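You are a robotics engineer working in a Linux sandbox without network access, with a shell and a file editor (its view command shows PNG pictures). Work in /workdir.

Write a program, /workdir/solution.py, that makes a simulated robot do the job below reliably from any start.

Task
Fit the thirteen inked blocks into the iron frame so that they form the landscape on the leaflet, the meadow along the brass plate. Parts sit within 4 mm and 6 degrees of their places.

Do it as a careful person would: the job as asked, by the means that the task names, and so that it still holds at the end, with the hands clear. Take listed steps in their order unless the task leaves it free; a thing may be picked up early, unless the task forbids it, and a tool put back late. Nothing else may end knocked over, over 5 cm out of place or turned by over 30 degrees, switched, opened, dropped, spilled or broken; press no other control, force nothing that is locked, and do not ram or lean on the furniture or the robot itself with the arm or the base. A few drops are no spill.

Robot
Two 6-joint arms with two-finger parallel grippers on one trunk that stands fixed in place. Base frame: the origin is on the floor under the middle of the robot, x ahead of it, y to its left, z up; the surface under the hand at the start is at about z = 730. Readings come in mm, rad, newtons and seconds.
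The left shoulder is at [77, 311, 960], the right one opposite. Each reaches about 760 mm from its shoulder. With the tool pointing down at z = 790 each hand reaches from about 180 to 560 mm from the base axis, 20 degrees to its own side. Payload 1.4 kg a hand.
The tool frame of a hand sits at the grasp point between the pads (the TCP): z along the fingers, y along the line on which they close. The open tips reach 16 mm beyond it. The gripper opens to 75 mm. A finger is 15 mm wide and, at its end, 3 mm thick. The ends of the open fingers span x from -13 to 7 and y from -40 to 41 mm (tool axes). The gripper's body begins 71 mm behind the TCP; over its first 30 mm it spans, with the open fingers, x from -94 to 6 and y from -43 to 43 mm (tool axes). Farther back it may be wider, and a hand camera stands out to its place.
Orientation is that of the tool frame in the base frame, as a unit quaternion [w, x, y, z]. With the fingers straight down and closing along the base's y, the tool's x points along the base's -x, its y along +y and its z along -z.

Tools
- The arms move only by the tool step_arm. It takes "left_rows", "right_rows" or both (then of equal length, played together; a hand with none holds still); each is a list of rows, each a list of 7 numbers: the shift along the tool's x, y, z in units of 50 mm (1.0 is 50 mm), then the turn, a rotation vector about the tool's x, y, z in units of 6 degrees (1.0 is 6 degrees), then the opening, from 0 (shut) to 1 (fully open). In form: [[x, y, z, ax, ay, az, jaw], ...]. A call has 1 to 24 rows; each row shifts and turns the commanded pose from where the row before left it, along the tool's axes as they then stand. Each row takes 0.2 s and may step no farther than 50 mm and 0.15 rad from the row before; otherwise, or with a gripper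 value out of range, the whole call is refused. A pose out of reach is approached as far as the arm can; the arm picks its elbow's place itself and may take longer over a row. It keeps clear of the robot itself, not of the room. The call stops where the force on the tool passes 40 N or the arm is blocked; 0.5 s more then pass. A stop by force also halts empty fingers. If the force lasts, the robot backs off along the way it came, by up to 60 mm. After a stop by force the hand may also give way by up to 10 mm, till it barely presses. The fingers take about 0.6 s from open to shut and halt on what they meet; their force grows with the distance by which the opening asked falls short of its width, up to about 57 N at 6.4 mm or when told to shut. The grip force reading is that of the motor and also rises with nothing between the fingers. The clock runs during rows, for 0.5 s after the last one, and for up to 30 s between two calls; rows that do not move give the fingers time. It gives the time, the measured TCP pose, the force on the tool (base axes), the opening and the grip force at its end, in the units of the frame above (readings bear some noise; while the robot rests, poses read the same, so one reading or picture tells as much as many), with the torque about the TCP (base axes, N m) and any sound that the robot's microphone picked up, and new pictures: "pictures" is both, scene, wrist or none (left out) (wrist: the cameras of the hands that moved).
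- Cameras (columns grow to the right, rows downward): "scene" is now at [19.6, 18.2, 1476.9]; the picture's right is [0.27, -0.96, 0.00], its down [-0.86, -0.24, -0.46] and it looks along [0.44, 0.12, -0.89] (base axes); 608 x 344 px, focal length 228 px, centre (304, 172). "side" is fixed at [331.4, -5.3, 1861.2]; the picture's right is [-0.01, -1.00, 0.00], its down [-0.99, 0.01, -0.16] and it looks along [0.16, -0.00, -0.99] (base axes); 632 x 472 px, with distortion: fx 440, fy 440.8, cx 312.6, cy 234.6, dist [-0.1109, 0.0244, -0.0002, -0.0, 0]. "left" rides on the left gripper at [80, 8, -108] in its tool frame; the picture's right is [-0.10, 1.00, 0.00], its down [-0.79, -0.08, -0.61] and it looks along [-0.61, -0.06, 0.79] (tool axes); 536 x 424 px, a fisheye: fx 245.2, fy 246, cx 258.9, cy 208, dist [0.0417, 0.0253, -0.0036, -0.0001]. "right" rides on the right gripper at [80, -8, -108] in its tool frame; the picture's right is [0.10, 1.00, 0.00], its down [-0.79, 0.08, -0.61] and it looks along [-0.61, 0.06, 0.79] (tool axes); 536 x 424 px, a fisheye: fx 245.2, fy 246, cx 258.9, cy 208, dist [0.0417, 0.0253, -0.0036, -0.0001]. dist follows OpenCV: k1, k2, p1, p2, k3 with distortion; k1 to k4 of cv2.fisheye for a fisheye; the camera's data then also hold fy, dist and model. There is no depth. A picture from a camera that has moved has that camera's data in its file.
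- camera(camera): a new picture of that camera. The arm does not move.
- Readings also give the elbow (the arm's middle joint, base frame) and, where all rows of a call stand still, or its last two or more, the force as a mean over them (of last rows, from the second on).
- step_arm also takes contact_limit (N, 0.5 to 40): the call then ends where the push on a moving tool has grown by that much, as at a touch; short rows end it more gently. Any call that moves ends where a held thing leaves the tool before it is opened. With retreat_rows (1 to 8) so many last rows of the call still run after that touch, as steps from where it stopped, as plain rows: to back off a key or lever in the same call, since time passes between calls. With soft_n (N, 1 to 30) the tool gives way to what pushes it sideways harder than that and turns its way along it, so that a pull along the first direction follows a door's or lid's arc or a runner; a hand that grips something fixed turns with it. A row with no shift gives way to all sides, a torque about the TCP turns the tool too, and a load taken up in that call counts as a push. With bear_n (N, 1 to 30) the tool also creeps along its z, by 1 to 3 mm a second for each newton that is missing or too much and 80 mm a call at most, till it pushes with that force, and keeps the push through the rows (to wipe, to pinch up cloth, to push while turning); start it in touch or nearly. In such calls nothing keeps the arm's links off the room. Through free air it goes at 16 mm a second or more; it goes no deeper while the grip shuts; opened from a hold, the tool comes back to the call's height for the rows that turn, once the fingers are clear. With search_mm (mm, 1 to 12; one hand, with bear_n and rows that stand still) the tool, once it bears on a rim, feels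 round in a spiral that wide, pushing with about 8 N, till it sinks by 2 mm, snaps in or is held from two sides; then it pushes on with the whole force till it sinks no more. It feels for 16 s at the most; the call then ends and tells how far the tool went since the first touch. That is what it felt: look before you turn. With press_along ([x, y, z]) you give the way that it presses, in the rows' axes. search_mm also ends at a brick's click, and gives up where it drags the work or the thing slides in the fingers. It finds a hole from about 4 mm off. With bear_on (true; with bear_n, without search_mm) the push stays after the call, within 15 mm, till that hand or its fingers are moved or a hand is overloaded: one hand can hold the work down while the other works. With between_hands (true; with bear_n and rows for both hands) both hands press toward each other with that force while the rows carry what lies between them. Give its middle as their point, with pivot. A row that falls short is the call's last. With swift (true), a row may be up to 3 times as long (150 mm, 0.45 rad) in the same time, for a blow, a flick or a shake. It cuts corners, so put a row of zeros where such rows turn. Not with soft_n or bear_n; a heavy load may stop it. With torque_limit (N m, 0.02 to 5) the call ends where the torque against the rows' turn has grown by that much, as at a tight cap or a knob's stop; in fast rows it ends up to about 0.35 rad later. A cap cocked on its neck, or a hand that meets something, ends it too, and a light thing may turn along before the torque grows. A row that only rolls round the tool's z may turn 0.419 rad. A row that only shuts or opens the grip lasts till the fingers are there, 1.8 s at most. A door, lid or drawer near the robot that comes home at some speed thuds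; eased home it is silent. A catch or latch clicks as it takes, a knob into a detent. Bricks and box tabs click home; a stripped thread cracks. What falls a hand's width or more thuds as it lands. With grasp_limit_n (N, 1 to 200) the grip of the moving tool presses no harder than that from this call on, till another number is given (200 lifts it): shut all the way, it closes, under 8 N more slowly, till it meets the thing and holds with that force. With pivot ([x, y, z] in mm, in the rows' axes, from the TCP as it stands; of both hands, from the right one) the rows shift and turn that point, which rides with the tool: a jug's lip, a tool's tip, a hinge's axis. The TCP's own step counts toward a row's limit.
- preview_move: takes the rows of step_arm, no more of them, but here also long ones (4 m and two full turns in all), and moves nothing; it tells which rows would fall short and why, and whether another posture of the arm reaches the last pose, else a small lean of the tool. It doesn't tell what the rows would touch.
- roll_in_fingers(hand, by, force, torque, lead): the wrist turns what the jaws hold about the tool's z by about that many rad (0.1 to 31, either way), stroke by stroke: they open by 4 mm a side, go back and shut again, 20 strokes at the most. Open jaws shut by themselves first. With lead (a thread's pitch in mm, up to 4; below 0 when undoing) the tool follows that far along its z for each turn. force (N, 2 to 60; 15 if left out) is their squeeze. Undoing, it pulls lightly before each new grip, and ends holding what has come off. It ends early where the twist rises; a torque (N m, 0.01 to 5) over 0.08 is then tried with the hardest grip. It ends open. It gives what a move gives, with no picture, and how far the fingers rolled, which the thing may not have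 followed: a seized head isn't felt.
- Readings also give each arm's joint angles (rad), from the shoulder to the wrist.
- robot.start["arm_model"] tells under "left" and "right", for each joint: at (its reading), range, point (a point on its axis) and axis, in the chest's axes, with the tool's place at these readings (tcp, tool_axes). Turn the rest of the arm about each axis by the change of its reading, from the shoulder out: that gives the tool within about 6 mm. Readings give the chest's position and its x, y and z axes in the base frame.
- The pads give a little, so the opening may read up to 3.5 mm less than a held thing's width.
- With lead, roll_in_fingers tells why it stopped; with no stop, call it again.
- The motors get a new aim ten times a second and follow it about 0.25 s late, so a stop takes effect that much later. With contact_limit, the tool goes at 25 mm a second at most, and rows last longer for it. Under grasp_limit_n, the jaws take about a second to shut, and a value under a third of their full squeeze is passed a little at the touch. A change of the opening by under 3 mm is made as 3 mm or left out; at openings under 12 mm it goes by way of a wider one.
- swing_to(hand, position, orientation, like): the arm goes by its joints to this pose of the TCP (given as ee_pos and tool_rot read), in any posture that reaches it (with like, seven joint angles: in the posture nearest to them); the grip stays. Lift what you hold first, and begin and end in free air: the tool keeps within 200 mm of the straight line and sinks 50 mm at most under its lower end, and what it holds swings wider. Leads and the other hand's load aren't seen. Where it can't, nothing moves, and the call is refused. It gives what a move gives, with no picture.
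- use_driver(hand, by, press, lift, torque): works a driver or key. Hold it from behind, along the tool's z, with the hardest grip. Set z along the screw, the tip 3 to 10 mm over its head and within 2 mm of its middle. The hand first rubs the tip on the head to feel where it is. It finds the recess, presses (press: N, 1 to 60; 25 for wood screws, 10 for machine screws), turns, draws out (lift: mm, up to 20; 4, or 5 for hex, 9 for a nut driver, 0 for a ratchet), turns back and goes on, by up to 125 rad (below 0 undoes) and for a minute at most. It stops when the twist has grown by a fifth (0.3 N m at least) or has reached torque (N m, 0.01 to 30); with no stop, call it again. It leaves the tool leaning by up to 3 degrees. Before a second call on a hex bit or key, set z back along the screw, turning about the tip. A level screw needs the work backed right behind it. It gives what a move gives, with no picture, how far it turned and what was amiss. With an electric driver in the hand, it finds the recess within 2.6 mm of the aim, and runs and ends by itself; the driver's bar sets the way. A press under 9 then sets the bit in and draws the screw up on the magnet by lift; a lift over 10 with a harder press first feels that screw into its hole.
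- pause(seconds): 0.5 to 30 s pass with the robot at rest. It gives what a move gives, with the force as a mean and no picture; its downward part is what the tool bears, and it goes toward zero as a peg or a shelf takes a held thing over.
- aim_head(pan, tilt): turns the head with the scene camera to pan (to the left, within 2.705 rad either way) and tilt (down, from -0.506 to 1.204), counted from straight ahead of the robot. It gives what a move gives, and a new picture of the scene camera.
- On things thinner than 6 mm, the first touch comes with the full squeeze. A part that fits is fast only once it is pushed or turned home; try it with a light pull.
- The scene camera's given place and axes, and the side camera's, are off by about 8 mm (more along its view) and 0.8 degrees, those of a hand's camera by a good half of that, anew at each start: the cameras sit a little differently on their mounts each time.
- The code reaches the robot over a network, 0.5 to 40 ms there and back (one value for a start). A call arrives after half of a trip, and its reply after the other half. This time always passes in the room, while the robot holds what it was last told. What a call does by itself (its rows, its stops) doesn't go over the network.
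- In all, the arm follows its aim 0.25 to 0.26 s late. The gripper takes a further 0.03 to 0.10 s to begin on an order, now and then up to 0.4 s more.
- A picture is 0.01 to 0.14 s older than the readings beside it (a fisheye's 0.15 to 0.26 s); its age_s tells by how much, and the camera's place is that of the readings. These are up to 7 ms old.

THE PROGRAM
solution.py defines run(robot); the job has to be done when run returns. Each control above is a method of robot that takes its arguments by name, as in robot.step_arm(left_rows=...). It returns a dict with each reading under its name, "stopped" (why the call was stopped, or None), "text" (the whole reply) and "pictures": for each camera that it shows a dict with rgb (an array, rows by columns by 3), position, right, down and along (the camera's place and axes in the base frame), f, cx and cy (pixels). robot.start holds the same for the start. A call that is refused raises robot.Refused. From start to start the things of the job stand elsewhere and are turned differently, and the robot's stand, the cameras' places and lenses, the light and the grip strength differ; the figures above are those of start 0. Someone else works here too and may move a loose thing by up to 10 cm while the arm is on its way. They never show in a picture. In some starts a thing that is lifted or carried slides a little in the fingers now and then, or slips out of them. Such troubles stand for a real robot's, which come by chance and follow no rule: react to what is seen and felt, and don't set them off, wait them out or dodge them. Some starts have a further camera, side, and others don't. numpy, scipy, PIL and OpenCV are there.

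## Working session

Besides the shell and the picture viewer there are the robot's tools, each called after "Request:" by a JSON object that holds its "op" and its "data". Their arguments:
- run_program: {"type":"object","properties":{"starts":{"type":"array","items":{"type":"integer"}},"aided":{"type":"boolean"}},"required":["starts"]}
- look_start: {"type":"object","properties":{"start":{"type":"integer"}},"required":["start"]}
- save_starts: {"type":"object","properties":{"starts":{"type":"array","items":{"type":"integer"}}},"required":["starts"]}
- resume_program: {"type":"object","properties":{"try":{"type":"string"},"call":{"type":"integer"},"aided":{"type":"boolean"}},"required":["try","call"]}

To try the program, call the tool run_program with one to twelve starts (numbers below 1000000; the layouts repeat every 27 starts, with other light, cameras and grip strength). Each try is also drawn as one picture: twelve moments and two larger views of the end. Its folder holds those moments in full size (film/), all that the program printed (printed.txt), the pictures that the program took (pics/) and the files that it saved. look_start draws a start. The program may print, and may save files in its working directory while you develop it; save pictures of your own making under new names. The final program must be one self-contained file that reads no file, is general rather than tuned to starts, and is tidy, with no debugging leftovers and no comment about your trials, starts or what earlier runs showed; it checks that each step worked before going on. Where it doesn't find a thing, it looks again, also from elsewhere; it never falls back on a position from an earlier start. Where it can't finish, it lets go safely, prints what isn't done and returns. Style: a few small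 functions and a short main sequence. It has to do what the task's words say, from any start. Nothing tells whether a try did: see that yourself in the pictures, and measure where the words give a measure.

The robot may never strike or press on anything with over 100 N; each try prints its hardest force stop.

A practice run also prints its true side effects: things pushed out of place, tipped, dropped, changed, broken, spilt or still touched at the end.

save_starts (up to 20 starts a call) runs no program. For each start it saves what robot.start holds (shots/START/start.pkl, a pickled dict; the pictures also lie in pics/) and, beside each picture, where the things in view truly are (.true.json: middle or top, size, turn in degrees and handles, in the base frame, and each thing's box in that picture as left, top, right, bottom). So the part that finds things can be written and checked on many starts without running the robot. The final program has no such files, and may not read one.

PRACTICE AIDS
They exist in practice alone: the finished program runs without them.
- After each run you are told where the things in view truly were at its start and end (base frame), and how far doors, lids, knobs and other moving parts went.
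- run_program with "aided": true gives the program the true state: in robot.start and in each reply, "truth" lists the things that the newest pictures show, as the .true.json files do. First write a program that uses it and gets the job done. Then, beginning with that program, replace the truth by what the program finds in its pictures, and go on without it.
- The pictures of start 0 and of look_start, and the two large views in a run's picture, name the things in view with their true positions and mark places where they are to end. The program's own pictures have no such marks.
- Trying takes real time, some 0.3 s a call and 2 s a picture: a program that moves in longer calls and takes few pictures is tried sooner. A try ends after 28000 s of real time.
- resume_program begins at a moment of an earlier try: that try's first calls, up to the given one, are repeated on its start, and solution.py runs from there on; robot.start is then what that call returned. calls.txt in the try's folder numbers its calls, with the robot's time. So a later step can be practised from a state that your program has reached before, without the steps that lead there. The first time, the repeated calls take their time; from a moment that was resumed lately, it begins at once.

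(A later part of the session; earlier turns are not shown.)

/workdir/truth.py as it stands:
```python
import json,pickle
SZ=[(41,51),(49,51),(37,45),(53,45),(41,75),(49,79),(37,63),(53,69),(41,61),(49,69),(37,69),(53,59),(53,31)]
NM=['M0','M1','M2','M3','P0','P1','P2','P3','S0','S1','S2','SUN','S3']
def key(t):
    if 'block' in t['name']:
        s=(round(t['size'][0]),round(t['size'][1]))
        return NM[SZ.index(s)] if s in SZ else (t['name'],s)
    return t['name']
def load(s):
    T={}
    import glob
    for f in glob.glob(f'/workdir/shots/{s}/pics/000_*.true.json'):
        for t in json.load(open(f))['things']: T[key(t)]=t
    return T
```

```bash
cd /workdir; cat src/p4*.py
```

```text
# ---------------------------------------------------------------- pictures

NUDGES = to_pose(np.vstack([np.zeros(6), np.eye(6) * 1e-4]))


class View:
    """One picture; free marks the pixels that show the room rather than the hand."""

    def __init__(self, picture):
        self.lens = picture
        self.rgb = cv2.GaussianBlur(picture['rgb'].astype(np.float32), (0, 0), .6)
        self.centre = np.array([picture['cx'], picture['cy']])
        self.focus = np.array([picture['f'], picture.get('fy', picture['f'])])
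        self.free = np.zeros(self.rgb.shape[:2], np.uint8)
        self.free[3:-3, 3:-3] = 1

    def radius(self, angle):
        k = self.lens.get('dist', np.zeros(4))
        if self.lens.get('model') == 'fisheye':
            return angle * np.polyval([*k[3::-1], 1], np.minimum(angle, 1.6) ** 2)
        slope = np.tan(np.minimum(angle, 1.2))
        return slope * np.polyval([k[1], k[0], 1], slope ** 2)

    def project(self, points):
        off = norm(points[..., :2], axis=-1, keepdims=True) + 1e-9
        return self.centre + self.focus * points[..., :2] / off * self.radius(np.arctan2(off, points[..., 2:]))

    def rays(self, pixels):
        flat, angles = (pixels - self.centre) / self.focus, np.linspace(0, 1.2, 300)
        off = norm(flat, axis=-1, keepdims=True) + 1e-9
        angle = np.interp(off, self.radius(angles), angles)
        return np.concatenate([flat / off * np.sin(angle), np.cos(angle)], -1)

    def on_level(self, eye, pixels, z):
        rays = self.rays(pixels) @ eye[:3, :3].T
        return eye[:3, 3] + rays * (z - eye[2, 3]) / np.minimum(rays[..., 2:], -1e-3)

    def pixels(self, poses, points):
        """Where points of a thing show, and how that changes with its pose."""
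        shown = self.project(apply(poses[..., None, :, :] @ NUDGES, points))
        return shown[..., 0, :, :], np.moveaxis(shown[..., 1:, :, :] - shown[..., :1, :, :], -3, -1) / 1e-4

    def sample(self, image, pixels, mode=cv2.INTER_LINEAR):
        flat = pixels.reshape(len(pixels), -1, 2).astype(np.float32)
        return cv2.remap(image, flat, None, mode).reshape(pixels.shape[:-1] + image.shape[2:])

    def is_free(self, pixels):
        return self.sample(self.free, pixels, cv2.INTER_NEAREST) > 0

    def mask_hand(self, hand, width, margin):
        """Rule out the fingers and the gripper's body; hand is its pose in the camera's axes."""
        taken = np.ones_like(self.free)
        cv2.circle(taken, self.centre.astype(int), int(1.14 * self.focus[0]), 0, -1)
        taken[int(self.project(apply(hand, [[0, 0, -48]]))[0, 1]):] = 1
        for side in 1, -1:
            corners = self.project(apply(hand, (FINGER + [0, width / 2, 0]) * [1, side, 1]))
            cv2.fillConvexPoly(taken, cv2.convexHull(corners.round().astype(np.int32)), 1)
        self.free[cv2.dilate(taken, np.ones((2 * margin + 1,) * 2, np.uint8)) > 0] = 0

    def blueness(self, hull):
        red, green, blue = self.rgb[cv2.fillConvexPoly(np.zeros_like(self.free), hull, 1) > 0].T
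        return np.mean((blue > 1.25 * red) & (blue > green))

    def patches(self, least):
        """The inked patches of at least so many pixels: ink, outline, and whether it is whole."""
        hue, saturation, value = cv2.split(cv2.cvtColor(self.rgb / 255, cv2.COLOR_RGB2HSV))
        inside = cv2.erode(self.free, np.ones((3, 3), np.uint8))
        for ink, low, high, pale in INKS:
            mask = ((hue > low) & (hue < high) & (saturation > pale) & (value > .14)) * self.free
            for step in cv2.MORPH_CLOSE, cv2.MORPH_OPEN:
                mask = cv2.morphologyEx(mask, step, np.ones((3, 3), np.uint8))
            for outline in cv2.findContours(mask, cv2.RETR_EXTERNAL, cv2.CHAIN_APPROX_NONE)[0]:
                hull = cv2.convexHull(outline)
                if cv2.contourArea(hull) >= least and len(hull) >= 4:
                    yield ink, hull, inside[outline[:, 0, 1], outline[:, 0, 0]].mean() > .9


FINGER = np.array([[6, 0, 18], [6, 3, 18], [-5, 0, 16], [-14, 0, 2], [-45, 0, -50], [7, 0, -50], [7, 26, -50], [7, 23, -36]])


def hidden(points, eye, solid):
    """Which of the points the convex solid hides from the eye."""
    room, speed = solid[:, 3] - .3 - solid[:, :3] @ eye, (points - eye) @ solid[:, :3].T
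    part = room / np.where(np.abs(speed) < 1e-9, 1e-9, speed)
    return np.where(speed < 0, part, 0).max(1) < np.minimum(np.where(speed >= 0, part, 1).min(1), 1)


def visible_edges(view, thing, pose, others):
    points = apply(pose, thing.edges[:, :3])
    shown = view.is_free(view.project(points))
    for other, place in {**others, thing: pose}.items():
        if norm(place[:3, 3] - pose[:3, 3]) < 220:
            back = inv(place)
            for solid in other.solids:
                shown &= ~hidden(apply(back, points), back[:3, 3], solid)
    return thing.edges[shown]


def contrast(view, pixels, normals, steps):
    """How sharply the colour changes across an edge, at these steps to its side."""
    along = np.multiply.outer([-1.5, 0, 1.5], normals[:, ::-1] * [1, -1]).transpose(1, 0, 2)
    spots = pixels[:, None, None] + steps[:, None, None] * normals[:, None, None] + along[:, None]
    before, after = (view.sample(view.rgb, spots + side * normals[:, None, None]).mean(2) for side in (-.6, .6))
    return norm(after - before, axis=-1) / np.sqrt((after + before).mean(-1) / 2 + 20)


def edge_lines(view, pose, edges):
    pixels, slopes = view.pixels(pose, edges[:, :3])
    along = np.einsum('nij,nj->ni', slopes[..., :3], edges[:, 3:6])
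    normals = along[:, ::-1] * [-1, 1] / norm(along, axis=1)[:, None]
    return pixels, normals, np.einsum('ni,nij->nj', normals, slopes)


def edge_offsets(view, pixels, normals, reach):
    """How far aside the picture shows each edge point, and how clearly (0 to 1)."""
    steps = np.arange(-reach - .5, reach + .6, .5)
    change = contrast(view, pixels, normals, steps)
    before, here, after = change[:, :-2], change[:, 1:-1], change[:, 2:]
    merit = ((here >= before) & (here > after)) * np.sqrt(here) * np.exp(-(steps[1:-1] / reach) ** 2)
    best = np.arange(len(merit)), merit.argmax(1)
    fine = (before - after)[best] / np.minimum((before - 2 * here + after)[best], -1e-6) / 4
    clear = (merit[best] > 0) * np.clip((here[best] - .2) / .8, 0, 1)
    return steps[1:-1][best[1]] + np.clip(fine, -.5, .5), clear


class Sighting:
    """A thing's pose in a camera's axes, fitted to its edges in one picture."""

    def __init__(self, view, thing, start, expected, doubt, others):
        self.thing, self.pose, self.match, self.shown, self.score = thing, start, 0., 0., -9.
        belief = inv(doubt)
        for reach in 4, 3, 2, 2:
            edges = visible_edges(view, thing, self.pose, others)
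            main = edges[:, 6] == 1
            if main.sum() < 10:
                self.match, self.score = 0., -9.
                return
            pixels, normals, slopes = edge_lines(view, self.pose, edges)
            offsets, clear = edge_offsets(view, pixels, normals, reach)
            back, step = to_step(inv(self.pose) @ expected), np.zeros(6)
            for scale in reach * np.array([.6, .4, .3, .25]):
                weights = edges[:, 6] * clear / (1 + ((offsets - slopes @ step) / scale) ** 2)
                self.information = 2 * slopes.T @ (slopes * weights[:, None])
                step = np.linalg.solve(self.information + belief, 2 * slopes.T @ (weights * offsets) + belief @ back)
            self.pose = self.pose @ to_pose(step)
            agree = clear * np.exp(-((offsets - slopes @ step) / .8) ** 2)
            self.match, self.shown = agree[main].mean(), main.sum() / (thing.edges[:, 6] == 1).sum()
            self.score = np.average(agree, weights=edges[:, 6]) - .01 * (back - step) @ belief @ (back - step)


def recognise(view, eye, doubt, ink, hull, choices, others):
    """Sightings of the blocks that an inked patch may be, the likeliest first."""
    corners = cv2.approxPolyN(hull.astype(np.float32), 4).reshape(4, 2)
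    flat = view.on_level(eye, corners, TOPS)[:, :2] @ [1, 1j]
    if np.imag(np.conj(flat[1] - flat[0]) * (flat[2] - flat[1])) < 0:
        corners, flat = corners[::-1], flat[::-1]
    guesses, pond = [], ink == 'meadow' and view.blueness(hull) > .04
    for block in (block for block in choices if block.ink == ink and (block is POND) == pond):
        order = (np.arange(4)[:, None] + np.arange(4)) % 4
        yaws = np.angle((flat[order] - flat.mean()) @ (block.outline @ [1, -1j]))
        expected = inv(eye) @ shift(flat.mean().real, flat.mean().imag, TOPS) @ turn('z', yaws)
        poses, belief = expected, inv(doubt)
        for _ in range(5):
            pixels, slopes = view.pixels(poses, at_height(block.outline, 0))
            miss, slopes = (corners[order] - pixels).reshape(4, 8, 1), slopes.reshape(4, 8, 6)
            back, across = to_step(inv(poses) @ expected)[..., None], slopes.swapaxes(1, 2)
            poses = poses @ to_pose(np.linalg.solve(across @ slopes + belief, across @ miss + belief @ back)[..., 0])
        costs = (miss ** 2).sum((1, 2)) + (back * (belief @ back)).sum((1, 2))
        guesses += [(costs[i], block, poses[i], expected[i]) for i in range(4)]
    guesses.sort(key=lambda guess: guess[0])
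    sightings = [Sighting(view, block, pose, expected, doubt, others)
                 for cost, block, pose, expected in guesses[:4] if cost < min(guesses[0][0] + 40, 150)]
    return sorted((s for s in sightings if s.match > 0), key=lambda s: -s.score)


def track(view, thing, expected, doubt, others):
    """The best sighting of a thing near where it is expected."""
    edges = visible_edges(view, thing, expected, others)
    starts = [expected]
    if len(edges) >= 10:
        pixels, normals, slopes = edge_lines(view, expected, edges)
        table = np.minimum(contrast(view, pixels, normals, np.arange(-30., 31)), 2) * edges[:, 6:]
        table = cv2.GaussianBlur(table, (7, 1), 1.2)
        draws = np.random.default_rng(0).normal(size=(4000, 6)) * np.linspace(.3, 1.5, 4000)[:, None]
        draws = draws @ np.linalg.cholesky(doubt).T
        merit = table[np.arange(len(edges)), np.clip(draws @ slopes.T + 30.5, 0, 60).astype(int)].sum(1)
        starts += list(expected @ to_pose(draws[np.argsort(-merit)[:5]]))
    return max((Sighting(view, thing, start, expected, doubt, others) for start in starts), key=lambda s: s.score)


def brass_lead(view, pose):
    """How much more like brass the plate's place looks than the wall across from it."""
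    plate = at_height(np.c_[np.linspace(-25, 25, 11), np.full(11, np.mean(BRASS[2:]))], WALL + 1)
    pixels = view.project(apply(pose, [plate, plate * [-1, -1, 1]]))
    colours, free = view.sample(view.rgb, pixels), view.is_free(pixels)
    gold = ((colours[..., 0] - colours[..., 2]) / (colours.mean(-1) + 30) * free).sum(1) / (free.sum(1) + .1)
    return gold[0] - gold[1]


def outline_frame(view, eye):
    """The frame's rough pose: where a ring of its size is darkest against its surroundings."""
    xs, ys = np.arange(120., 800, 3), np.arange(-400., 400, 3)
    pixels = view.project(apply(inv(eye), np.dstack(np.broadcast_arrays(xs[:, None], ys, TOPS - 10))))
    light, free = view.sample(view.rgb, pixels).max(2), view.is_free(pixels)
    usual = np.median(light[free])
    light = np.where(free, np.clip(light / usual, .5, .9), .8)
    grid, best = np.dstack(np.mgrid[-53:54, -53:54]) * 3., []
    for yaw in np.radians(np.arange(0, 180, 3)):
        beyond = (np.abs(grid @ turn('z', yaw)[:2, :2]) - FRAME.outline[2]).max(2)
        outside, ring = np.abs(beyond - 9) < 6, np.abs(beyond + 7) < 6
        merit = cv2.filter2D(light, -1, outside / outside.sum() - ring / ring.sum())[40:-40, 40:-40]
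        i, j = np.unravel_index(merit.argmax(), merit.shape)
        best.append((merit[i, j], xs[i + 40], ys[j + 40], yaw))
    merit, x, y, yaw = max(best)
    return shift(x, y, TOPS - 19) @ turn('z', yaw)


def find_tips(arm, views):
    """Where the fingertips sit against the camera, from pictures with the hand open."""
    light = np.log(np.percentile([view.rgb.max(2) for view in views], 80, axis=0).astype(np.float32) + 10)
    wedge = cv2.fillConvexPoly(np.ones((25, 25), np.float32), np.int32([[11, 7], [13, 7], [16, 15], [16, 24], [0, 24]]), 0)
    rays = []
    for side in -1, 1:
        u, v = views[0].project(apply(inv(arm.mount), [TIP * [1, side, 1]]))[0].astype(int)
        merit = cv2.matchTemplate(light[v - 37:v + 48, u - 42:u + 43], wedge[:, ::-side].copy(), cv2.TM_CCOEFF_NORMED)
        peak = cv2.minMaxLoc(cv2.resize(merit, None, fx=9, fy=9, interpolation=cv2.INTER_CUBIC))[3]
        rays.append(arm.mount[:3, :3] @ views[0].rays((np.array(peak) - 4) / 9 + [u - 30, v - 30]))
    lengths = np.linalg.lstsq(np.c_[-rays[0], rays[1]], [0, 2 * TIP[1], 0])[0]
    return shift(*arm.mount[:3, 3] + lengths @ rays / 2 - TIP * [1, 0, 1])


TIP = np.array([4.4, 40.3, 18.8])
```

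```bash
cd /workdir; cat src/p5*.py src/p6*.py
```

```text
# ---------------------------------------------------------------- the scene

LOOSE = spread([40, 40, 12], [10, 10, 40])
SIGHTING_ERROR = spread(.2, .2)


class Scene:
    """Where the things are and how the arms err, kept up to date by a Kalman filter."""

    def __init__(self, robot):
        self.robot, self.arms = robot, [Arm(robot, 'left'), Arm(robot, 'right')]
        owners, sizes = [*self.arms, FRAME, *BLOCKS], [len(ARM_DOUBT)] * 2 + [6] * (len(BLOCKS) + 1)
        self.slots = {owner: slice(end - size, end) for owner, size, end in zip(owners, sizes, np.cumsum(sizes))}
        self.doubt = block_diag(ARM_DOUBT, ARM_DOUBT, *[LOOSE] * (len(BLOCKS) + 1))
        self.poses, self.seated, self.clearings, self.hints = {}, {}, [], {}
        self.frame_lost, self.setbacks = True, 0
        self.last_seen_from = {arm: arm.joints for arm in self.arms}

    def look(self, arm):
        view = View(arm.snapshot())
        margin = 3 if arm.tips_known else 12
        view.mask_hand(inv(arm.mount) @ arm.tips, arm.width, margin)
        if not arm.tips_known:
            arm.open_views.append(view)
        keep = .97 * np.exp(-norm(arm.joints - self.last_seen_from[arm]) / .5)
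        rest = slice(self.slots[arm].stop - 6, self.slots[arm].stop)
        self.last_seen_from[arm] = arm.joints
        arm.errors[-6:] *= keep
        self.doubt[rest] *= keep
        self.doubt[:, rest] *= keep
        self.doubt[rest, rest] += (1 - keep ** 2) * WANDER
        for thing in self.poses:
            self.unsettle(thing, spread(.1, .05))
        return view

    def unsettle(self, thing, doubt):
        self.doubt[self.slots[thing], self.slots[thing]] += doubt

    def put(self, thing, pose, doubt):
        """Start afresh with a thing at this pose."""
        slot = self.slots[thing]
        self.doubt[slot], self.doubt[:, slot] = 0, 0
        self.doubt[slot, slot], self.poses[thing] = doubt, pose

    def forget(self, block, spot):
        """Give up a block's pose; it is to be looked for round this spot."""
        self.poses.pop(block, None)
        self.seated.pop(block, None)
        self.hints[block] = np.array([spot[0], spot[1], TOPS])

    def expect(self, arm, thing):
        """A thing's pose in the arm's camera, its covariance, and its Jacobian by the state."""
        eye, slopes = arm.eye()
        pose, jacobian = inv(eye) @ self.poses[thing], np.zeros((6, len(self.doubt)))
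        jacobian[:, self.slots[arm]], jacobian[:, self.slots[thing]] = -adjoint(inv(pose)) @ slopes, np.eye(6)
        return pose, jacobian @ self.doubt @ jacobian.T, jacobian

    def learn(self, arm, sighting):
        """Take a sighting in, unless it is far from what was expected."""
        pose, doubt, jacobian = self.expect(arm, sighting.thing)
        miss = to_step(inv(pose) @ sighting.pose)
        weight = inv(doubt + SIGHTING_ERROR + inv(sighting.information + 1e-6 * np.eye(6)))
        if miss @ weight @ miss > 40:
            return False
        link = self.doubt @ jacobian.T
        change = link @ weight @ miss
        self.doubt -= link @ weight @ link.T
        self.doubt = (self.doubt + self.doubt.T) / 2
        for each in self.arms:
            each.errors += change[self.slots[each]]
        for thing in self.poses:
            self.poses[thing] = self.poses[thing] @ to_pose(change[self.slots[thing]])
        return True

    def places(self):
        """The poses of the loose things and of the blocks that are in the frame."""
        return {**self.poses, **{block: self.poses[FRAME] @ pose for block, pose in self.seated.items()}}

    def seen_by(self, arm):
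        back = inv(arm.eye()[0])
        return {thing: back @ pose for thing, pose in self.places().items()}

    def spot_blocks(self, arm, view):
        """Take in the loose blocks that a picture shows plainly; gives those."""
        spotted = []
        for ink, hull, whole in view.patches(300):
            eye = arm.eye()[0]
            spot = view.on_level(eye, hull.mean(0), TOPS)[0]
            if not whole or norm(spot - eye[:3, 3]) > 350 or self.blocks_near(spot, 25, spotted + [*self.seated]):
                continue
            choices = [block for block in BLOCKS if block not in spotted + [*self.seated]]
            best, *rivals = recognise(view, eye, LOOSE, ink, hull, choices, {}) or [None]
            if best is None or best.score < .78:
                continue
            block, pose = best.thing, eye @ best.pose
            if block not in self.poses or not self.learn(arm, best):
                if any(rival.score > best.score - .04 for rival in rivals):
                    continue
                for other in self.blocks_near(pose[:3, 3], 20, choices):
                    self.forget(other, pose[:3, 3])
                self.put(block, shift(*pose[:2, 3], TOPS) @ turn('z', yaw_of(pose)), LOOSE)
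                self.learn(arm, best)
            spotted.append(block)
        return spotted

    def blocks_near(self, spot, distance, blocks=BLOCKS):
        return [block for block, pose in self.places().items() if block in blocks and norm(pose[:2, 3] - spot[:2]) < distance]

    def follow(self, arm, view, thing, extra=0., cover={}):
        """Find a known thing in a picture again; gives the sighting if it is a good one."""
        pose, doubt, _ = self.expect(arm, thing)
        sighting = track(view, thing, pose, doubt + spread(.4, .4) + extra, {**self.seen_by(arm), **cover})
        if sighting.match > .5 and sighting.shown > .2:
            self.unsettle(thing, extra)
            if self.learn(arm, sighting):
                return sighting


# ---------------------------------------------------------------- looking round

def ready(scene, arm):
    for other in scene.arms:
        if other is not arm:
            other.park()


def look_at(scene, arm, spot, height=200., aside=0.):
    """A picture of a spot, which shows above the fingers; None if the arm can't get one."""
    hands = pointing_down(arm.heading(spot) + aside, np.radians([0, 10, 20, 25, 30, 35, 40]))
    eyes = hands @ arm.mount
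    rays = eyes[:, :3, :3] @ [0, -.34, .94]
    hands[:, :3, 3] = spot + rays * height / rays[:, 2:] - eyes[:, :3, 3]
    joints, reached = arm.solve(hands)
    reached &= arm.room(joints) > 12
    if reached.any():
        ready(scene, arm)
        arm.move(hands[reached.argmax()])
        return scene.look(arm)


def overview(scene):
    """A picture from the head with the arms out of the way, and the camera's pose."""
    for arm in scene.arms:
        arm.park()
    view = View(scene.robot.aim_head(pan=0, tilt=1.05)['pictures']['scene'])
    return view, camera_pose(view.lens)


def inked_spots(view, eye):
    spots = []
    for _, hull, _ in view.patches(20):
        spot = view.on_level(eye, hull.mean(0), TOPS)[0]
        if 170 < spot[0] < 745 and abs(spot[1]) < 560 and cv2.contourArea(hull) < 700:
            if all(norm(spot - other) > 25 for other in spots):
                spots.append(spot)
    return spots


def find_frame(scene, view, eye):
    """Take the frame's rough pose from the head's picture, then measure it with the hands' cameras."""
    pose = track(view, FRAME, inv(eye) @ outline_frame(view, eye), spread([4, 4, 6], 2), {}).pose
    scene.put(FRAME, eye @ pose, spread([12, 12, 10], 2))
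    leads = [brass_lead(view, pose)]
    for arm in scene.arms:
        for aside in (-.7, .7, 0) if not arm.holds() else ():
            view = look_at(scene, arm, scene.poses[FRAME][:3, 3], 240, aside)
            if view:
                scene.spot_blocks(arm, view)
                sighting = scene.follow(arm, view, FRAME)
                leads += [brass_lead(view, sighting.pose)] if sighting else []
    if len(leads) < 2:
        raise Setback('the frame is nowhere to be seen')
    if sum(leads) < 0:
        scene.put(FRAME, scene.poses[FRAME] @ turn('z', np.pi), spread(3, 1))
    scene.frame_lost = False


def survey(scene):
    """Find the blocks and the frame, and get to know the arms on the way."""
    view, eye = overview(scene)
    for arm in scene.arms:
        for spot in sorted(inked_spots(view, eye), key=lambda spot: -abs(spot[1])):
            close = spot[1] * arm.sign > 0 and look_at(scene, arm, spot)
            if close:
                scene.spot_blocks(arm, close)
    find_frame(scene, view, eye)
    for arm in scene.arms:
        arm.tips, arm.tips_known = find_tips(arm, arm.open_views), True
    scene.clearings = [pose[:3, 3] for block, pose in scene.poses.items() if block is not FRAME and pose[2, 2] > .997]


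def search(scene, block):
    """Look for a block where it last was, then wherever ink shows, then all over the table."""
    def spots():
        yield from [scene.hints[block]] if block in scene.hints else []
        yield from (spot for spot in inked_spots(*overview(scene)) if not scene.blocks_near(spot, 30))
        yield from (np.array([x, y, TOPS]) for y in np.linspace(-450, 450, 7) for x in (260, 400, 540, 680))

    for spot in spots():
        for aside in 0, .6:
            for arm in sorted(scene.arms, key=lambda arm: -arm.sign * spot[1] - 500 * (not arm.parked)):
                view = look_at(scene, arm, spot, aside=aside)
                if view:
                    scene.spot_blocks(arm, view)
                    break
            if block in scene.poses:
                return
    raise Setback(f'the {block.name} is nowhere to be seen')
```

```bash
cd /workdir; cat src/p7*.py
```

```text
# ---------------------------------------------------------------- planning

DEPTH, LEEWAY, DETOUR = 6.5, 20., 60.
TILTS = np.radians(np.arange(-20, 51, 5))


def fingertips(yaws, tilts):
    """Hand poses with the lowest edge of the fingertips at the origin."""
    return shift(z=7 * np.abs(np.sin(tilts))) @ pointing_down(yaws, tilts) @ shift(z=-16)


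def grips(block):
    """Hand poses in the block's axes that hold its parallel sides by their upper edge, and their costs."""
    yaws, tilts = (each.ravel() for each in np.meshgrid([np.pi / 2, -np.pi / 2], TILTS))
    middle = (block.outline[:2, 1].max() + block.outline[2:, 1].min()) / 2
    return shift(0, middle, -DEPTH) @ fingertips(yaws, tilts), np.degrees(np.maximum(tilts, -2 * tilts))


def crowding(scene, block, centres, radii):
    """How deep balls at these centres reach into the things other than the block."""
    depth = np.zeros(centres.shape[:-2])
    for thing, pose in scene.places().items():
        for solid in thing.solids if thing is not block else []:
            gap = (apply(inv(pose), centres) @ solid[:, :3].T - solid[:, 3]).max(-1)
            depth = np.maximum(depth, (radii - gap).max(-1))
    return depth


def hand_costs(scene, arm, block, hands, opening):
    """The cost of these hand poses, by the arm's reach and by what fingers and camera come near."""
    side = min(opening, OPEN) / 2 + 2
    balls = [[4, side, 16], [4, -side, 16], [-5, side, 16], [-5, -side, 16], [80, 0, -108]]
    return arm.strain(hands) + 15 * crowding(scene, block, apply(hands, balls), np.array([5, 5, 5, 5, 36]))


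def whim(scene, costs):
    """Costs with a random part that grows with each setback, so that a failed plan isn't just repeated."""
    return costs + np.random.default_rng(scene.setbacks).uniform(0, 12 * scene.setbacks, costs.shape)


def fitting_costs(scene, block):
    """For each arm and grip: the cost of fitting the block so, or DETOUR if it can't be done well."""
    held, costs = grips(block)
    aims = scene.poses[FRAME] @ shift([[-8], [8]], [[10], [-8]], 2) @ block.snug @ held
    strains = np.array([arm.strain(aims).max(0) for arm in scene.arms])
    return np.where(costs + strains <= max((costs + strains).min() + 10, 20), np.minimum(strains, DETOUR - 1), DETOUR)


def picking_costs(scene, block, poses, onward):
    """For each pose of the block, each arm and each grip: the cost of going on so."""
    held, costs = grips(block)
    table = np.repeat((costs + onward)[None], len(poses), 0)
    for i, j in zip(*np.nonzero(np.isfinite(table[0]))):
        table[:, i, j] += hand_costs(scene, scene.arms[i], block, poses @ held[j], block.width + LEEWAY)
    return table


def choose_grip(scene, block):
    """The arm and grip for a block and whether it can go straight into the frame; None if there is no grip."""
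    onward = fitting_costs(scene, block)
    table = picking_costs(scene, block, scene.poses[block][None], onward)[0]
    if table.min() < 3 * DETOUR:
        i, j = np.unravel_index(whim(scene, table).argmin(), table.shape)
        return scene.arms[i], grips(block)[0][j], onward[i, j] < DETOUR


def choose_clearing(scene, arm, block, grip):
    """A free place to set the block down, turned so that it can be fitted from there."""
    spots = np.array(scene.clearings + [[x, y, TABLE + HEIGHT] for x in (255, 295) for y in range(-210, 211, 70)])
    poses = shift(*spots.T)[:, None] @ turn('z', np.radians(np.arange(0, 360, 20)))
    onward = fitting_costs(scene, block)
    onward = picking_costs(scene, block, poses.reshape(-1, 4, 4), np.where(onward < DETOUR, onward, np.inf))
    onward = np.minimum(onward.min((1, 2)).reshape(len(spots), -1), 150 + norm(spots[:, :2] - [295, 0], axis=1)[:, None] / 5)
    costs = sum(np.roll(onward, step, 1) * weight for step, weight in [(-1, .1), (0, .8), (1, .1)])
    costs += 10 * crowding(scene, block, spots[:, None] - [0, 0, 10], norm(block.outline, axis=1).max() + 12)[:, None]
    costs += hand_costs(scene, arm, block, poses @ grip, block.width + LEEWAY)
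    costs += norm(spots - arm.hand()[:3, 3], axis=1)[:, None] / 40
    return poses[np.unravel_index(whim(scene, costs).argmin(), costs.shape)]


def choose_touch(scene, block):
    """An arm and a hand pose in the block's axes with the fingertips on its face."""
    pose, options = scene.poses[block], []
    asides, tilts, backs = (each.ravel() for each in np.meshgrid([0, -.5, .5], TILTS, [0, 7]))
    for arm in scene.arms:
        yaws = arm.heading(pose[:3, 3]) - yaw_of(pose) + asides
        touches = shift(-backs * np.cos(yaws), -backs * np.sin(yaws)) @ fingertips(yaws, tilts)
        costs = hand_costs(scene, arm, block, pose @ touches, 10) + arm.strain(shift(z=-12) @ pose @ touches)
        costs = whim(scene, costs + np.degrees(np.abs(tilts)) + 10 * np.abs(asides) + 2 * backs)
        options.append((costs.min(), arm, touches[costs.argmin()]))
    cost, arm, touch = min(options, key=lambda option: option[0])
    if np.isinf(cost):
        raise Setback(f'the {block.name} is out of reach')
    return arm, touch


def choose_way(scene, arm, block, touch):
    """The shift that draws a block, past the other things, to where it can be gripped."""
    turns, lengths = np.radians(np.arange(0, 360, 15))[:, None], np.arange(20, 181, 20)
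    ways = shift(lengths * np.cos(turns), lengths * np.sin(turns))
    ends = ways @ scene.poses[block]
    onward = picking_costs(scene, block, ends.reshape(-1, 4, 4), fitting_costs(scene, block)).min((1, 2))
    onward = np.minimum(onward.reshape(ends.shape[:2]), norm(ends[..., :2, 3] - arm.points[0, :2], axis=-1))
    onward = (onward + np.c_[np.full(len(turns), 300), onward[:, :-1]]) / 2
    bumps = 4 * crowding(scene, block, apply(ends, rim(block.outline, 8 - HEIGHT, 1, 12)[:, :3]), 6)
    costs = onward + np.cumsum(bumps + hand_costs(scene, arm, block, ends @ touch, 10), 1) + lengths / 5
    return ways[np.unravel_index(whim(scene, costs).argmin(), costs.shape)][:3, 3]
```

```bash
cd /workdir; cat src/p8*.py; cat src/x_dev.py
```

```text
# ---------------------------------------------------------------- handling

def confirm(scene, arm, block):
    """Measure a block anew from where the hand is."""
    view, before = scene.look(arm), scene.poses[block]
    if block not in scene.spot_blocks(arm, view) and not (block in scene.poses and scene.follow(arm, view, block)):
        scene.forget(block, before[:3, 3])
        raise Setback(f'the {block.name} is not where it was')
    if norm(to_step(inv(before) @ scene.poses[block]) * [1, 1, 1, 60, 60, 60]) > 25:
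        raise Setback(f'the {block.name} has moved')


def approach(scene, arm, block, hand, opening):
    """Bring the fingertips down to just above a block; hand is their goal in its axes."""
    ready(scene, arm)
    arm.opening = min(opening, OPEN)
    arm.move(overhead(scene.poses[block] @ hand))
    confirm(scene, arm, block)
    arm.move(scene.poses[block] @ shift(z=12 + finger_depth(inv(hand))) @ hand, 4, 10)
    confirm(scene, arm, block)


def finger_depth(held):
    """How far the fingertips reach below the face of a block that has this pose in the hand's axes."""
    return -apply(inv(held), [[7, 0, 16], [-8, 0, 16]])[:, 2].min()


def pick(scene, arm, block, grip):
    """Take a block and lift it; gives its pose in the hand's axes."""
    approach(scene, arm, block, grip, block.width + LEEWAY)
    for _ in range(4):
        arm.move(scene.poses[block] @ grip, (3, 3, 1.2), 8)
        confirm(scene, arm, block)
        held = inv(arm.hand()) @ scene.poses[block]
        note('down', (inv(held) @ inv(grip))[:3, 3], finger_depth(held))
        if abs(finger_depth(held) - DEPTH) < 1.6 and norm((held @ grip)[:3, 3]) < 6:
            break
    scene.forget(block, scene.poses[block][:3, 3])
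    arm.set_opening(0)
    note('picked', arm.width - block.width)
    if abs(arm.width + 1 - block.width) > 2.5:
        arm.let_go(block.width + LEEWAY)
        raise Setback(f'the fingers missed the {block.name}')
    arm.rise()
    return held


def set_aside(scene, arm, block, grip):
    """Put the held block down on a free place, looking at that place first."""
    for _ in range(3):
        pose = choose_clearing(scene, arm, block, grip)
        note('aside', pose[:3, 3])
        arm.move(overhead(pose @ grip))
        scene.spot_blocks(arm, scene.look(arm))
        scene.forget(block, pose[:3, 3])
        if not scene.blocks_near(pose[:3, 3], 65):
            break
    arm.move(shift(z=14) @ pose @ grip, pace=15)
    arm.press(shift(z=-4) @ pose @ grip)
    arm.let_go(block.width + LEEWAY)


def drag(scene, arm, block, touch, ways):
    """Press the fingertips on a block's face and draw it by these shifts."""
    approach(scene, arm, block, touch, 16)
    hand = scene.poses[block] @ shift(z=-10) @ touch
    scene.forget(block, scene.poses[block][:3, 3] + ways[-1])
    arm.press(hand)
    for start, end in zip([np.zeros(3), *ways], ways):
        arm.trace(shift(*np.linspace(start, end, int(norm(end - start) / 7) + 3).T) @ hand)
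    arm.rise()
    arm.set_opening(OPEN)


def study_hold(scene, arm, block, held):
    """Measure the frame anew, and give the held block's pose in the hand's axes."""
    view, hand = scene.look(arm), inv(arm.mount) @ arm.tips
    sighting = track(view, block, hand @ held, spread([2.5, 4, 3], [6, 2, 2]), {})
    if sighting.match < .6:
        raise Setback(f'the {block.name} does not show well in the fingers')
    if not scene.follow(arm, view, FRAME, cover={block: sighting.pose}):
        scene.frame_lost = True
        raise Setback('the frame is not where it was')
    return inv(hand) @ sighting.pose


def insert(scene, arm, block, held):
    """Slide the held block against its neighbours, which stand above the frame's wall, and let it down."""
    def over(x, y, z):
        return scene.poses[FRAME] @ shift(x, y, z) @ block.snug @ inv(held)

    def offset():
        return to_step(inv(scene.poses[FRAME] @ block.snug) @ arm.hand() @ held)

    slope, middle = outward(block.outline)[0], (WALL - FLOOR + HEIGHT) / 2
    clear, pushes = (-6, 6 * (slope[0] - 1) / slope[1]), [(8, 3), (3, -10), (8, -6)]
    if block.column < 3:
        early = pushes if block.row else [(8, clear[1])]
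    else:
        early = [(-5, -9)] if block.row == 3 else []
    arm.move(overhead(over(*clear, 0)))
    held = study_hold(scene, arm, block, held)
    for _ in range(3):
        arm.move(over(*clear, HEIGHT + 8), 3, 12)
        held = study_hold(scene, arm, block, held)
        note('near', offset(), finger_depth(held))
        if not 1.5 < finger_depth(held) < 10:
            raise Setback(f'the {block.name} sits badly in the fingers')
        arm.move(over(*clear, middle), (3, 3, 2), 8)
        note('mid', offset())
        for push in early:
            arm.press(over(*push, middle))
        note('early', offset())
        low = finger_depth(held) - (2 if block.column < 3 else 4)
        arm.press(over(*np.minimum(np.maximum((early or [clear])[-1], [-6, -4]), [5, 12]), low - 3 * bool(early)))
        note('low', offset())
        for push in pushes:
            arm.press(over(*push, low))
        held = study_hold(scene, arm, block, held)
        miss = offset()
        note('seen', miss)
        if np.abs(miss[:2]).max() < 2.5 and miss[2] < min(finger_depth(held) + 3, WALL - FLOOR):
            arm.let_go(block.width + LEEWAY)
            return
    raise Setback(f'the {block.name} does not go in')


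def check_seat(scene, arm, view, block):
    """Note from a picture whether a block lies flat in its place or loose near it."""
    scene.forget(block, (scene.poses[FRAME] @ block.snug)[:3, 3])
    others = scene.seen_by(arm)
    sighting = track(view, block, others[FRAME] @ block.snug, spread([3, 3, 4], [6, 6, 3]), others)
    pose = inv(others[FRAME]) @ sighting.pose
    miss = apply(inv(block.home) @ pose, at_height(block.outline, 0)) - at_height(block.outline, 0)
    note('after', to_step(inv(block.snug) @ pose), sighting.match, np.abs(miss[:, 2]).max())
    if sighting.match > .5 and np.abs(miss[:, 2]).max() < 5.5 and norm(miss[:, :2].mean(0)) < 4.5:
        scene.seated[block] = block.snug
    elif sighting.match > .6:
        scene.put(block, scene.poses[FRAME] @ pose, spread(2, 3))


def advance(scene, block):
    """Take a block one step on: into its place if that can be done, else to where it is easier to take."""
    if scene.frame_lost:
        find_frame(scene, *overview(scene))
    if block not in scene.poses:
        search(scene, block)
    miss = to_step(inv(scene.poses[FRAME] @ block.snug) @ scene.poses[block])
    if norm(miss[:2]) < 10 and abs(miss[5]) < .2 and scene.setbacks % 3 < 2:
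        arm, touch = choose_touch(scene, block)
        note('RUB', miss)
        drag(scene, arm, block, touch, (np.array([[8, 2, 0], [2, -8, 0], [7, -6, 0]]) - miss[:3] * [1, 1, 0]) @ scene.poses[FRAME][:3, :3].T)
    else:
        choice = choose_grip(scene, block)
        if choice is None:
            arm, touch = choose_touch(scene, block)
            way = choose_way(scene, arm, block, touch)
            note('DRAG', block.name, arm.side, np.degrees(np.arccos(-touch[2, 2])), scene.poses[block][:3, 3], way)
            return drag(scene, arm, block, touch, [way])
        arm, grip, direct = choice
        note('plan', block.name, arm.side, direct, np.degrees(np.arccos(-grip[2, 2])), scene.poses[block][:3, 3])
        arm.grip = grip
        held = pick(scene, arm, block, grip)
        if not direct:
            return set_aside(scene, arm, block, grip)
        insert(scene, arm, block, held)
    view = scene.look(arm)
    scene.follow(arm, view, FRAME, cover={block: scene.seen_by(arm)[FRAME] @ block.snug})
    check_seat(scene, arm, view, block)
    if block not in scene.seated:
        raise Setback(f'the {block.name} does not lie flat in its place')


def recover(scene, block):
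    """Get both hands free and above the things after a setback."""
    for arm in scene.arms:
        if not arm.parked or arm.holds():
            arm.resume()
        if arm.holds():
            if scene.frame_lost:
                find_frame(scene, *overview(scene))
            ready(scene, arm)
            set_aside(scene, arm, block, arm.grip)
        elif arm.opening == 0:
            scene.forget(block, arm.hand()[:3, 3])
            arm.set_opening(OPEN)

import pickle,time,sys,traceback
sys.path.insert(0,'/workdir')
import truth as _truth
np.set_printoptions(precision=1,suppress=True,linewidth=200,sign=' ')
SHORT=dict(zip(BLOCKS,'M3 M2 M1 M0 P3 P2 P1 P0 SUN S3 S2 S1 S0'.split())); SHORT[FRAME]='F'
BY={v:k for k,v in SHORT.items()}
NOTES=open('notes.txt','w'); LOG=[]; TRUE={}; STATE={'pics':0}
def note(*a):
    def f(x):
        if isinstance(x,np.ndarray) and x.shape==(6,): return str(x*[1,1,1,57.3,57.3,57.3])
        return '%.2f'%x if isinstance(x,float) else str(x)
    print(*[f(x) for x in a],file=NOTES,flush=True)
def true_offset(b):
    if 'iron frame' not in TRUE or SHORT[b] not in TRUE: return None
    f,t=TRUE['iron frame'],TRUE[SHORT[b]]; c=(b.outline.min(0)+b.outline.max(0))/2
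    F=shift(*f['centre'][:2],f['centre'][2]-8.3)@turn('z',np.radians(f['yaw']))
    B=shift(*t['centre'])@turn('z',np.radians(t['yaw']))@shift(-c[0],-c[1],11)
    s=to_step(inv(F@b.snug)@B); return np.r_[s[:3],t.get('tilt',0),np.degrees(s[5])]
_look=Scene.look
def look(self,arm):
    def snap():
        r=self.robot.camera(camera=arm.side); STATE['pics']+=1
        for t in r.get('truth',[]): TRUE[_truth.key(t)]=t
        return r['pictures'][arm.side]
    arm.snapshot=snap
    v=_look(self,arm); LOG.append(dict(side=arm.side,pic=v.lens,free=np.packbits(v.free),tracks=[],truth=dict(TRUE),joints=arm.joints,width=arm.width)); return v
Scene.look=look
_track=track
def track(view,thing,expected,doubt,others):
    g=_track(view,thing,expected,doubt,others)
    if LOG and LOG[-1]['pic'] is view.lens:
        LOG[-1]['tracks'].append((SHORT[thing],expected,doubt,{SHORT[k]:p for k,p in others.items()},g.pose,g.match,g.shown))
        b=STATE.get('block')
        note('    track',len(LOG)-1,SHORT[thing],'%.2f %.2f'%(g.match,g.shown),to_step(inv(expected)@g.pose),*(['TRUE',true_offset(b)] if thing is FRAME and b else []))
    return g
_play=Arm.play
def play(self,aims,**o):
    step=self.robot.step_arm
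    class R:
        def step_arm(_,**k):
            r=step(**k)
            if r['stopped'] or 'short by' in r['text'] or 'sound' in r['text'].lower(): note('REPLY',[l for l in r['text'].split('\n') if 'stop' in l.lower() or 'short' in l or 'sound' in l.lower()])
            return r
    rb=self.robot; self.robot=R()
    try: _play(self,aims,**o)
    finally: self.robot=rb
Arm.play=play
def run(robot):
    t0=time.time()
    S=Scene(robot); out=[]
    try:
        survey(S)
        note('missing',[SHORT[b] for b in BLOCKS if b not in S.poses],int(time.time()-t0))
        for b in BLOCKS:
            STATE['block']=b; S.setbacks=0
            for k in range(8):
                try:
                    if S.setbacks: recover(S,b)
                    advance(S,b)
                except Setback as e:
                    note('SETBACK',e); print(SHORT[b],e); S.setbacks+=1
                    if 'nowhere' in str(e): return
                if b in S.seated: break
            else: return
            o=true_offset(b); note('DONE',SHORT[b],k,o)
            if o is not None and (abs(o[2])>2 or o[3]>6): print('BAD',SHORT[b],o); return
        for a in S.arms: a.park()
        print('all seated')
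    finally:
        pickle.dump(LOG,open('log.pkl','wb')); print('real',int(time.time()-t0),STATE['pics'])
```

```bash
cd /workdir; cat notes.txt | head -80; ls runs; cat v1.py c2.py; cat truth.py
```

```text
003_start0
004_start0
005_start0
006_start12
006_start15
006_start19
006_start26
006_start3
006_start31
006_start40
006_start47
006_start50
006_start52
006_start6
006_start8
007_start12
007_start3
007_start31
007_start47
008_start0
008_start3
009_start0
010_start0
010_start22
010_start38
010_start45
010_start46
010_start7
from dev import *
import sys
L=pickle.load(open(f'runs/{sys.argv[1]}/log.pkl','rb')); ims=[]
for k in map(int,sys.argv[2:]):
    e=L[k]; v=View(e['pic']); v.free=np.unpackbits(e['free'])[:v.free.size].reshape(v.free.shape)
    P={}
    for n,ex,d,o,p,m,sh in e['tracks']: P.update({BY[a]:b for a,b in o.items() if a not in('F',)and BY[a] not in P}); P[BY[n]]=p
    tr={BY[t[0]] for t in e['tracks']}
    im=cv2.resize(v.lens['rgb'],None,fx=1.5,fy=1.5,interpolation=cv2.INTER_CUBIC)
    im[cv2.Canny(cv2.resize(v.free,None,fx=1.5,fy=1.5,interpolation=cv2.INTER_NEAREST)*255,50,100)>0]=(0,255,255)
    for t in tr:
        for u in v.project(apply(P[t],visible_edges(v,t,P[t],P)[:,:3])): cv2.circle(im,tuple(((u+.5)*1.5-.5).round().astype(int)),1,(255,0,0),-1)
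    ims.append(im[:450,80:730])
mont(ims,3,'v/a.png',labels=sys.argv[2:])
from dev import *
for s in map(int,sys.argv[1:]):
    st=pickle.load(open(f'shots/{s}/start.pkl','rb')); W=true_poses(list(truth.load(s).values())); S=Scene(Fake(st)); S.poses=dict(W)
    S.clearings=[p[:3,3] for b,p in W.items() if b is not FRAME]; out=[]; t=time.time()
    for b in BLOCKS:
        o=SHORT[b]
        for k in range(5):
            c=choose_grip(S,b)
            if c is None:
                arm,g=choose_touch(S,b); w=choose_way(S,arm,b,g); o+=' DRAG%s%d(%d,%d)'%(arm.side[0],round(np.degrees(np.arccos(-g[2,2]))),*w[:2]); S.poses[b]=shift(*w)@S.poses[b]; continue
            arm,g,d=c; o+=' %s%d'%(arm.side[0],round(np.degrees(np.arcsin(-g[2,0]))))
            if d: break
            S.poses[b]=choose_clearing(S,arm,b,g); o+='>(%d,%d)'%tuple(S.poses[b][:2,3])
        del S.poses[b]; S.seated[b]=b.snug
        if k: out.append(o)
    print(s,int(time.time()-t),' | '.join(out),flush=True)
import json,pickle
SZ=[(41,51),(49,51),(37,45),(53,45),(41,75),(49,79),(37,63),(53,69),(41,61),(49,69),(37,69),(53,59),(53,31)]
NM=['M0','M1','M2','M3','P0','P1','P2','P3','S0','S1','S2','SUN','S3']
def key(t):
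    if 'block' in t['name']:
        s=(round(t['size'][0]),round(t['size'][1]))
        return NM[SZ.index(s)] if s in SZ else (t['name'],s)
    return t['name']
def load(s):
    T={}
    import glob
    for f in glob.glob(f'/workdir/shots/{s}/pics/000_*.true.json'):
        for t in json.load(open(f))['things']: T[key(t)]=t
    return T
```

View /workdir/start0/pics/000_side.png

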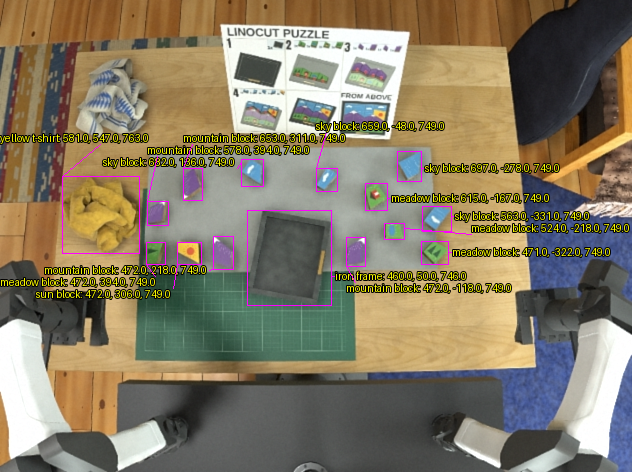

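```bash
cd /workdir; grep -v '    track' runs/010_start7/notes.txt | tail -60; cat runs/010_start7/printed.txt; ls runs/010_start7; tail -30 runs/010_start7/calls.txt
```

```text
near [-4.7  5.9 29.9  0.  -0.3  0.2] 7.81
mid [-7.8  8.2 14.6 -0.1  0.4  0.2]
early [-7.8  8.2 14.6 -0.1  0.4  0.2]
low [-7.1  8.2  5.9  0.1  0.2  0.1]
seen [-0.1 -1.   5.1  0.8  0.8  0.4]
after [-0.1 -0.1  0.9  0.6  0.2  0.5] 0.98 1.34
DONE P3 0 [ 0.4  0.2  0.3  0.   0. ]
plan mountain block 3 left True 15.00 [ 585.1  388.8  759.1]
down [ 0.7 -1.5 -2.1] 8.54
down [ 0.9 -0.8 -0.2] 6.67
picked -1.40
near [-5.8  5.8 32.6  0.1 -0.  -0.3] 7.68
mid [-5.8  5.1 18.2  0.  -0.1  0.2]
early [ 2.  -2.1 15.2  0.4  0.5  0.5]
low [ 1.6 -1.9  9.8  0.5  0.7  0.2]
seen [ 0.3 -0.4  8.   1.6  0.2 -0.1]
after [-1.1  0.6 -0.4  1.4  0.2  0.1] 0.96 0.97
DONE P2 0 [-0.2  0.2  0.3  0.   0. ]
plan mountain block 2 left True 10.00 [ 473.6  215.4  759.6]
down [-1.3 -2.8 -1.2] 7.71
picked -1.00
near [-4.4  9.  32.1  0.1 -0.3 -0.4] 9.00
mid [-6.3  8.7 17.1  0.2  0.1  0.1]
early [ 0.6 -1.9 15.3  0.7  0.8  0.4]
low [ 0.  -1.5  9.7  0.9  0.8  0.5]
seen [ 0.  -0.2  8.6  2.   1.4  0.9]
after [-0.  -1.5  2.7  0.   0.7  0.7] 0.89 3.06
DONE P1 0 [ 0.2  0.2  0.3  0.   0. ]
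plan mountain block 1 left False 0.00 [ 341.3 -137.2  752. ]
down [ 0.4 -0.5  0.6] 5.89
picked -0.80
aside [ 342.  -138.5  751.3]
plan mountain block 1 left True 5.00 [ 344.  -137.7  754.6]
down [ 2.2  0.7  0.6] 5.98
picked -1.10
near [-6.4  3.5 30.2 -0.3  0.1  0.3] 9.98
mid [-6.8  4.  17.3  0.  -0.  -0. ]
early [ 3.7 -2.5 17.6  0.4  0.4  0.1]
low [ 3.6 -2.4 10.7  0.4  0.7  0. ]
seen [ 0.1 -0.5 10.1  1.6  0.6 -0.2]
after [-0.9  1.3 -1.6  2.   1.   0. ] 0.74 2.69
DONE P0 1 [-0.4  0.2  0.3  0.   0. ]
plan sun block 4 left True 30.00 [ 486.7  303.5  760. ]
down [-2.  -2.9 -0.8] 7.26
picked -1.30
near [-5.1 10.1 29.5 -0.2 -0.1  0. ] 8.00
mid [-4.6  9.9 18.   0.1 -0.1 -0.2]
early [-4.6  9.9 18.   0.1 -0.1 -0.2]
low [-7.2 12.6  4.9  0.2 -0.  -0. ]
seen [ 0.5  0.   4.8  0.8  0.3  0.4]
after [-0.1 -0.   1.1  1.2 -0.6  0.7] 0.98 1.66
DONE SUN 0 [-0.6  0.8  0.3  0.   0. ]
DRAG sky block 4 right 45.00 [702.6 -77.1 757.3] [-173.9  -46.6    0. ]
DRAG sky block 4 right 45.00 [704.1 -77.4 757.2] [-173.9  -46.6    0. ]
DRAG sky block 4 right 45.00 [704.  -76.6 756.2] [-173.9  -46.6    0. ]
DRAG sky block 4 right 45.00 [703.  -76.  757.2] [-173.9  -46.6    0. ]
DRAG sky block 4 right 45.00 [703.3 -76.2 757.7] [-173.9  -46.6    0. ]
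DRAG sky block 4 right 45.00 [704.7 -76.1 756.9] [-173.9  -46.6    0. ]
DRAG sky block 4 right 45.00 [704.4 -75.4 756.8] [-173.9  -46.6    0. ]
DRAG sky block 4 right 45.00 [704.7 -75.2 757.2] [-173.9  -46.6    0. ]
real 685 134
calls.txt
film
film.png
log.pkl
notes.txt
pics
printed.txt
solution.py
438 618.2 s step_arm
439 620.6 s step_arm
440 620.6 s camera
441 625.9 s step_arm
442 625.9 s camera
443 627.5 s step_arm
444 627.5 s camera
445 629.5 s step_arm
446 634.8 s step_arm
447 636.1 s step_arm
448 637.6 s step_arm
449 639.4 s step_arm
450 641.7 s step_arm
451 641.7 s camera
452 644.1 s step_arm
453 644.1 s camera
454 648.3 s step_arm
455 649.0 s swing_to
456 650.0 s aim_head
457 654.6 s step_arm
458 654.6 s camera
459 659.5 s step_arm
460 659.5 s camera
461 661.0 s step_arm
462 661.1 s camera
463 662.9 s step_arm
464 668.2 s step_arm
465 669.6 s step_arm
466 671.1 s step_arm
467 673.2 s step_arm
```

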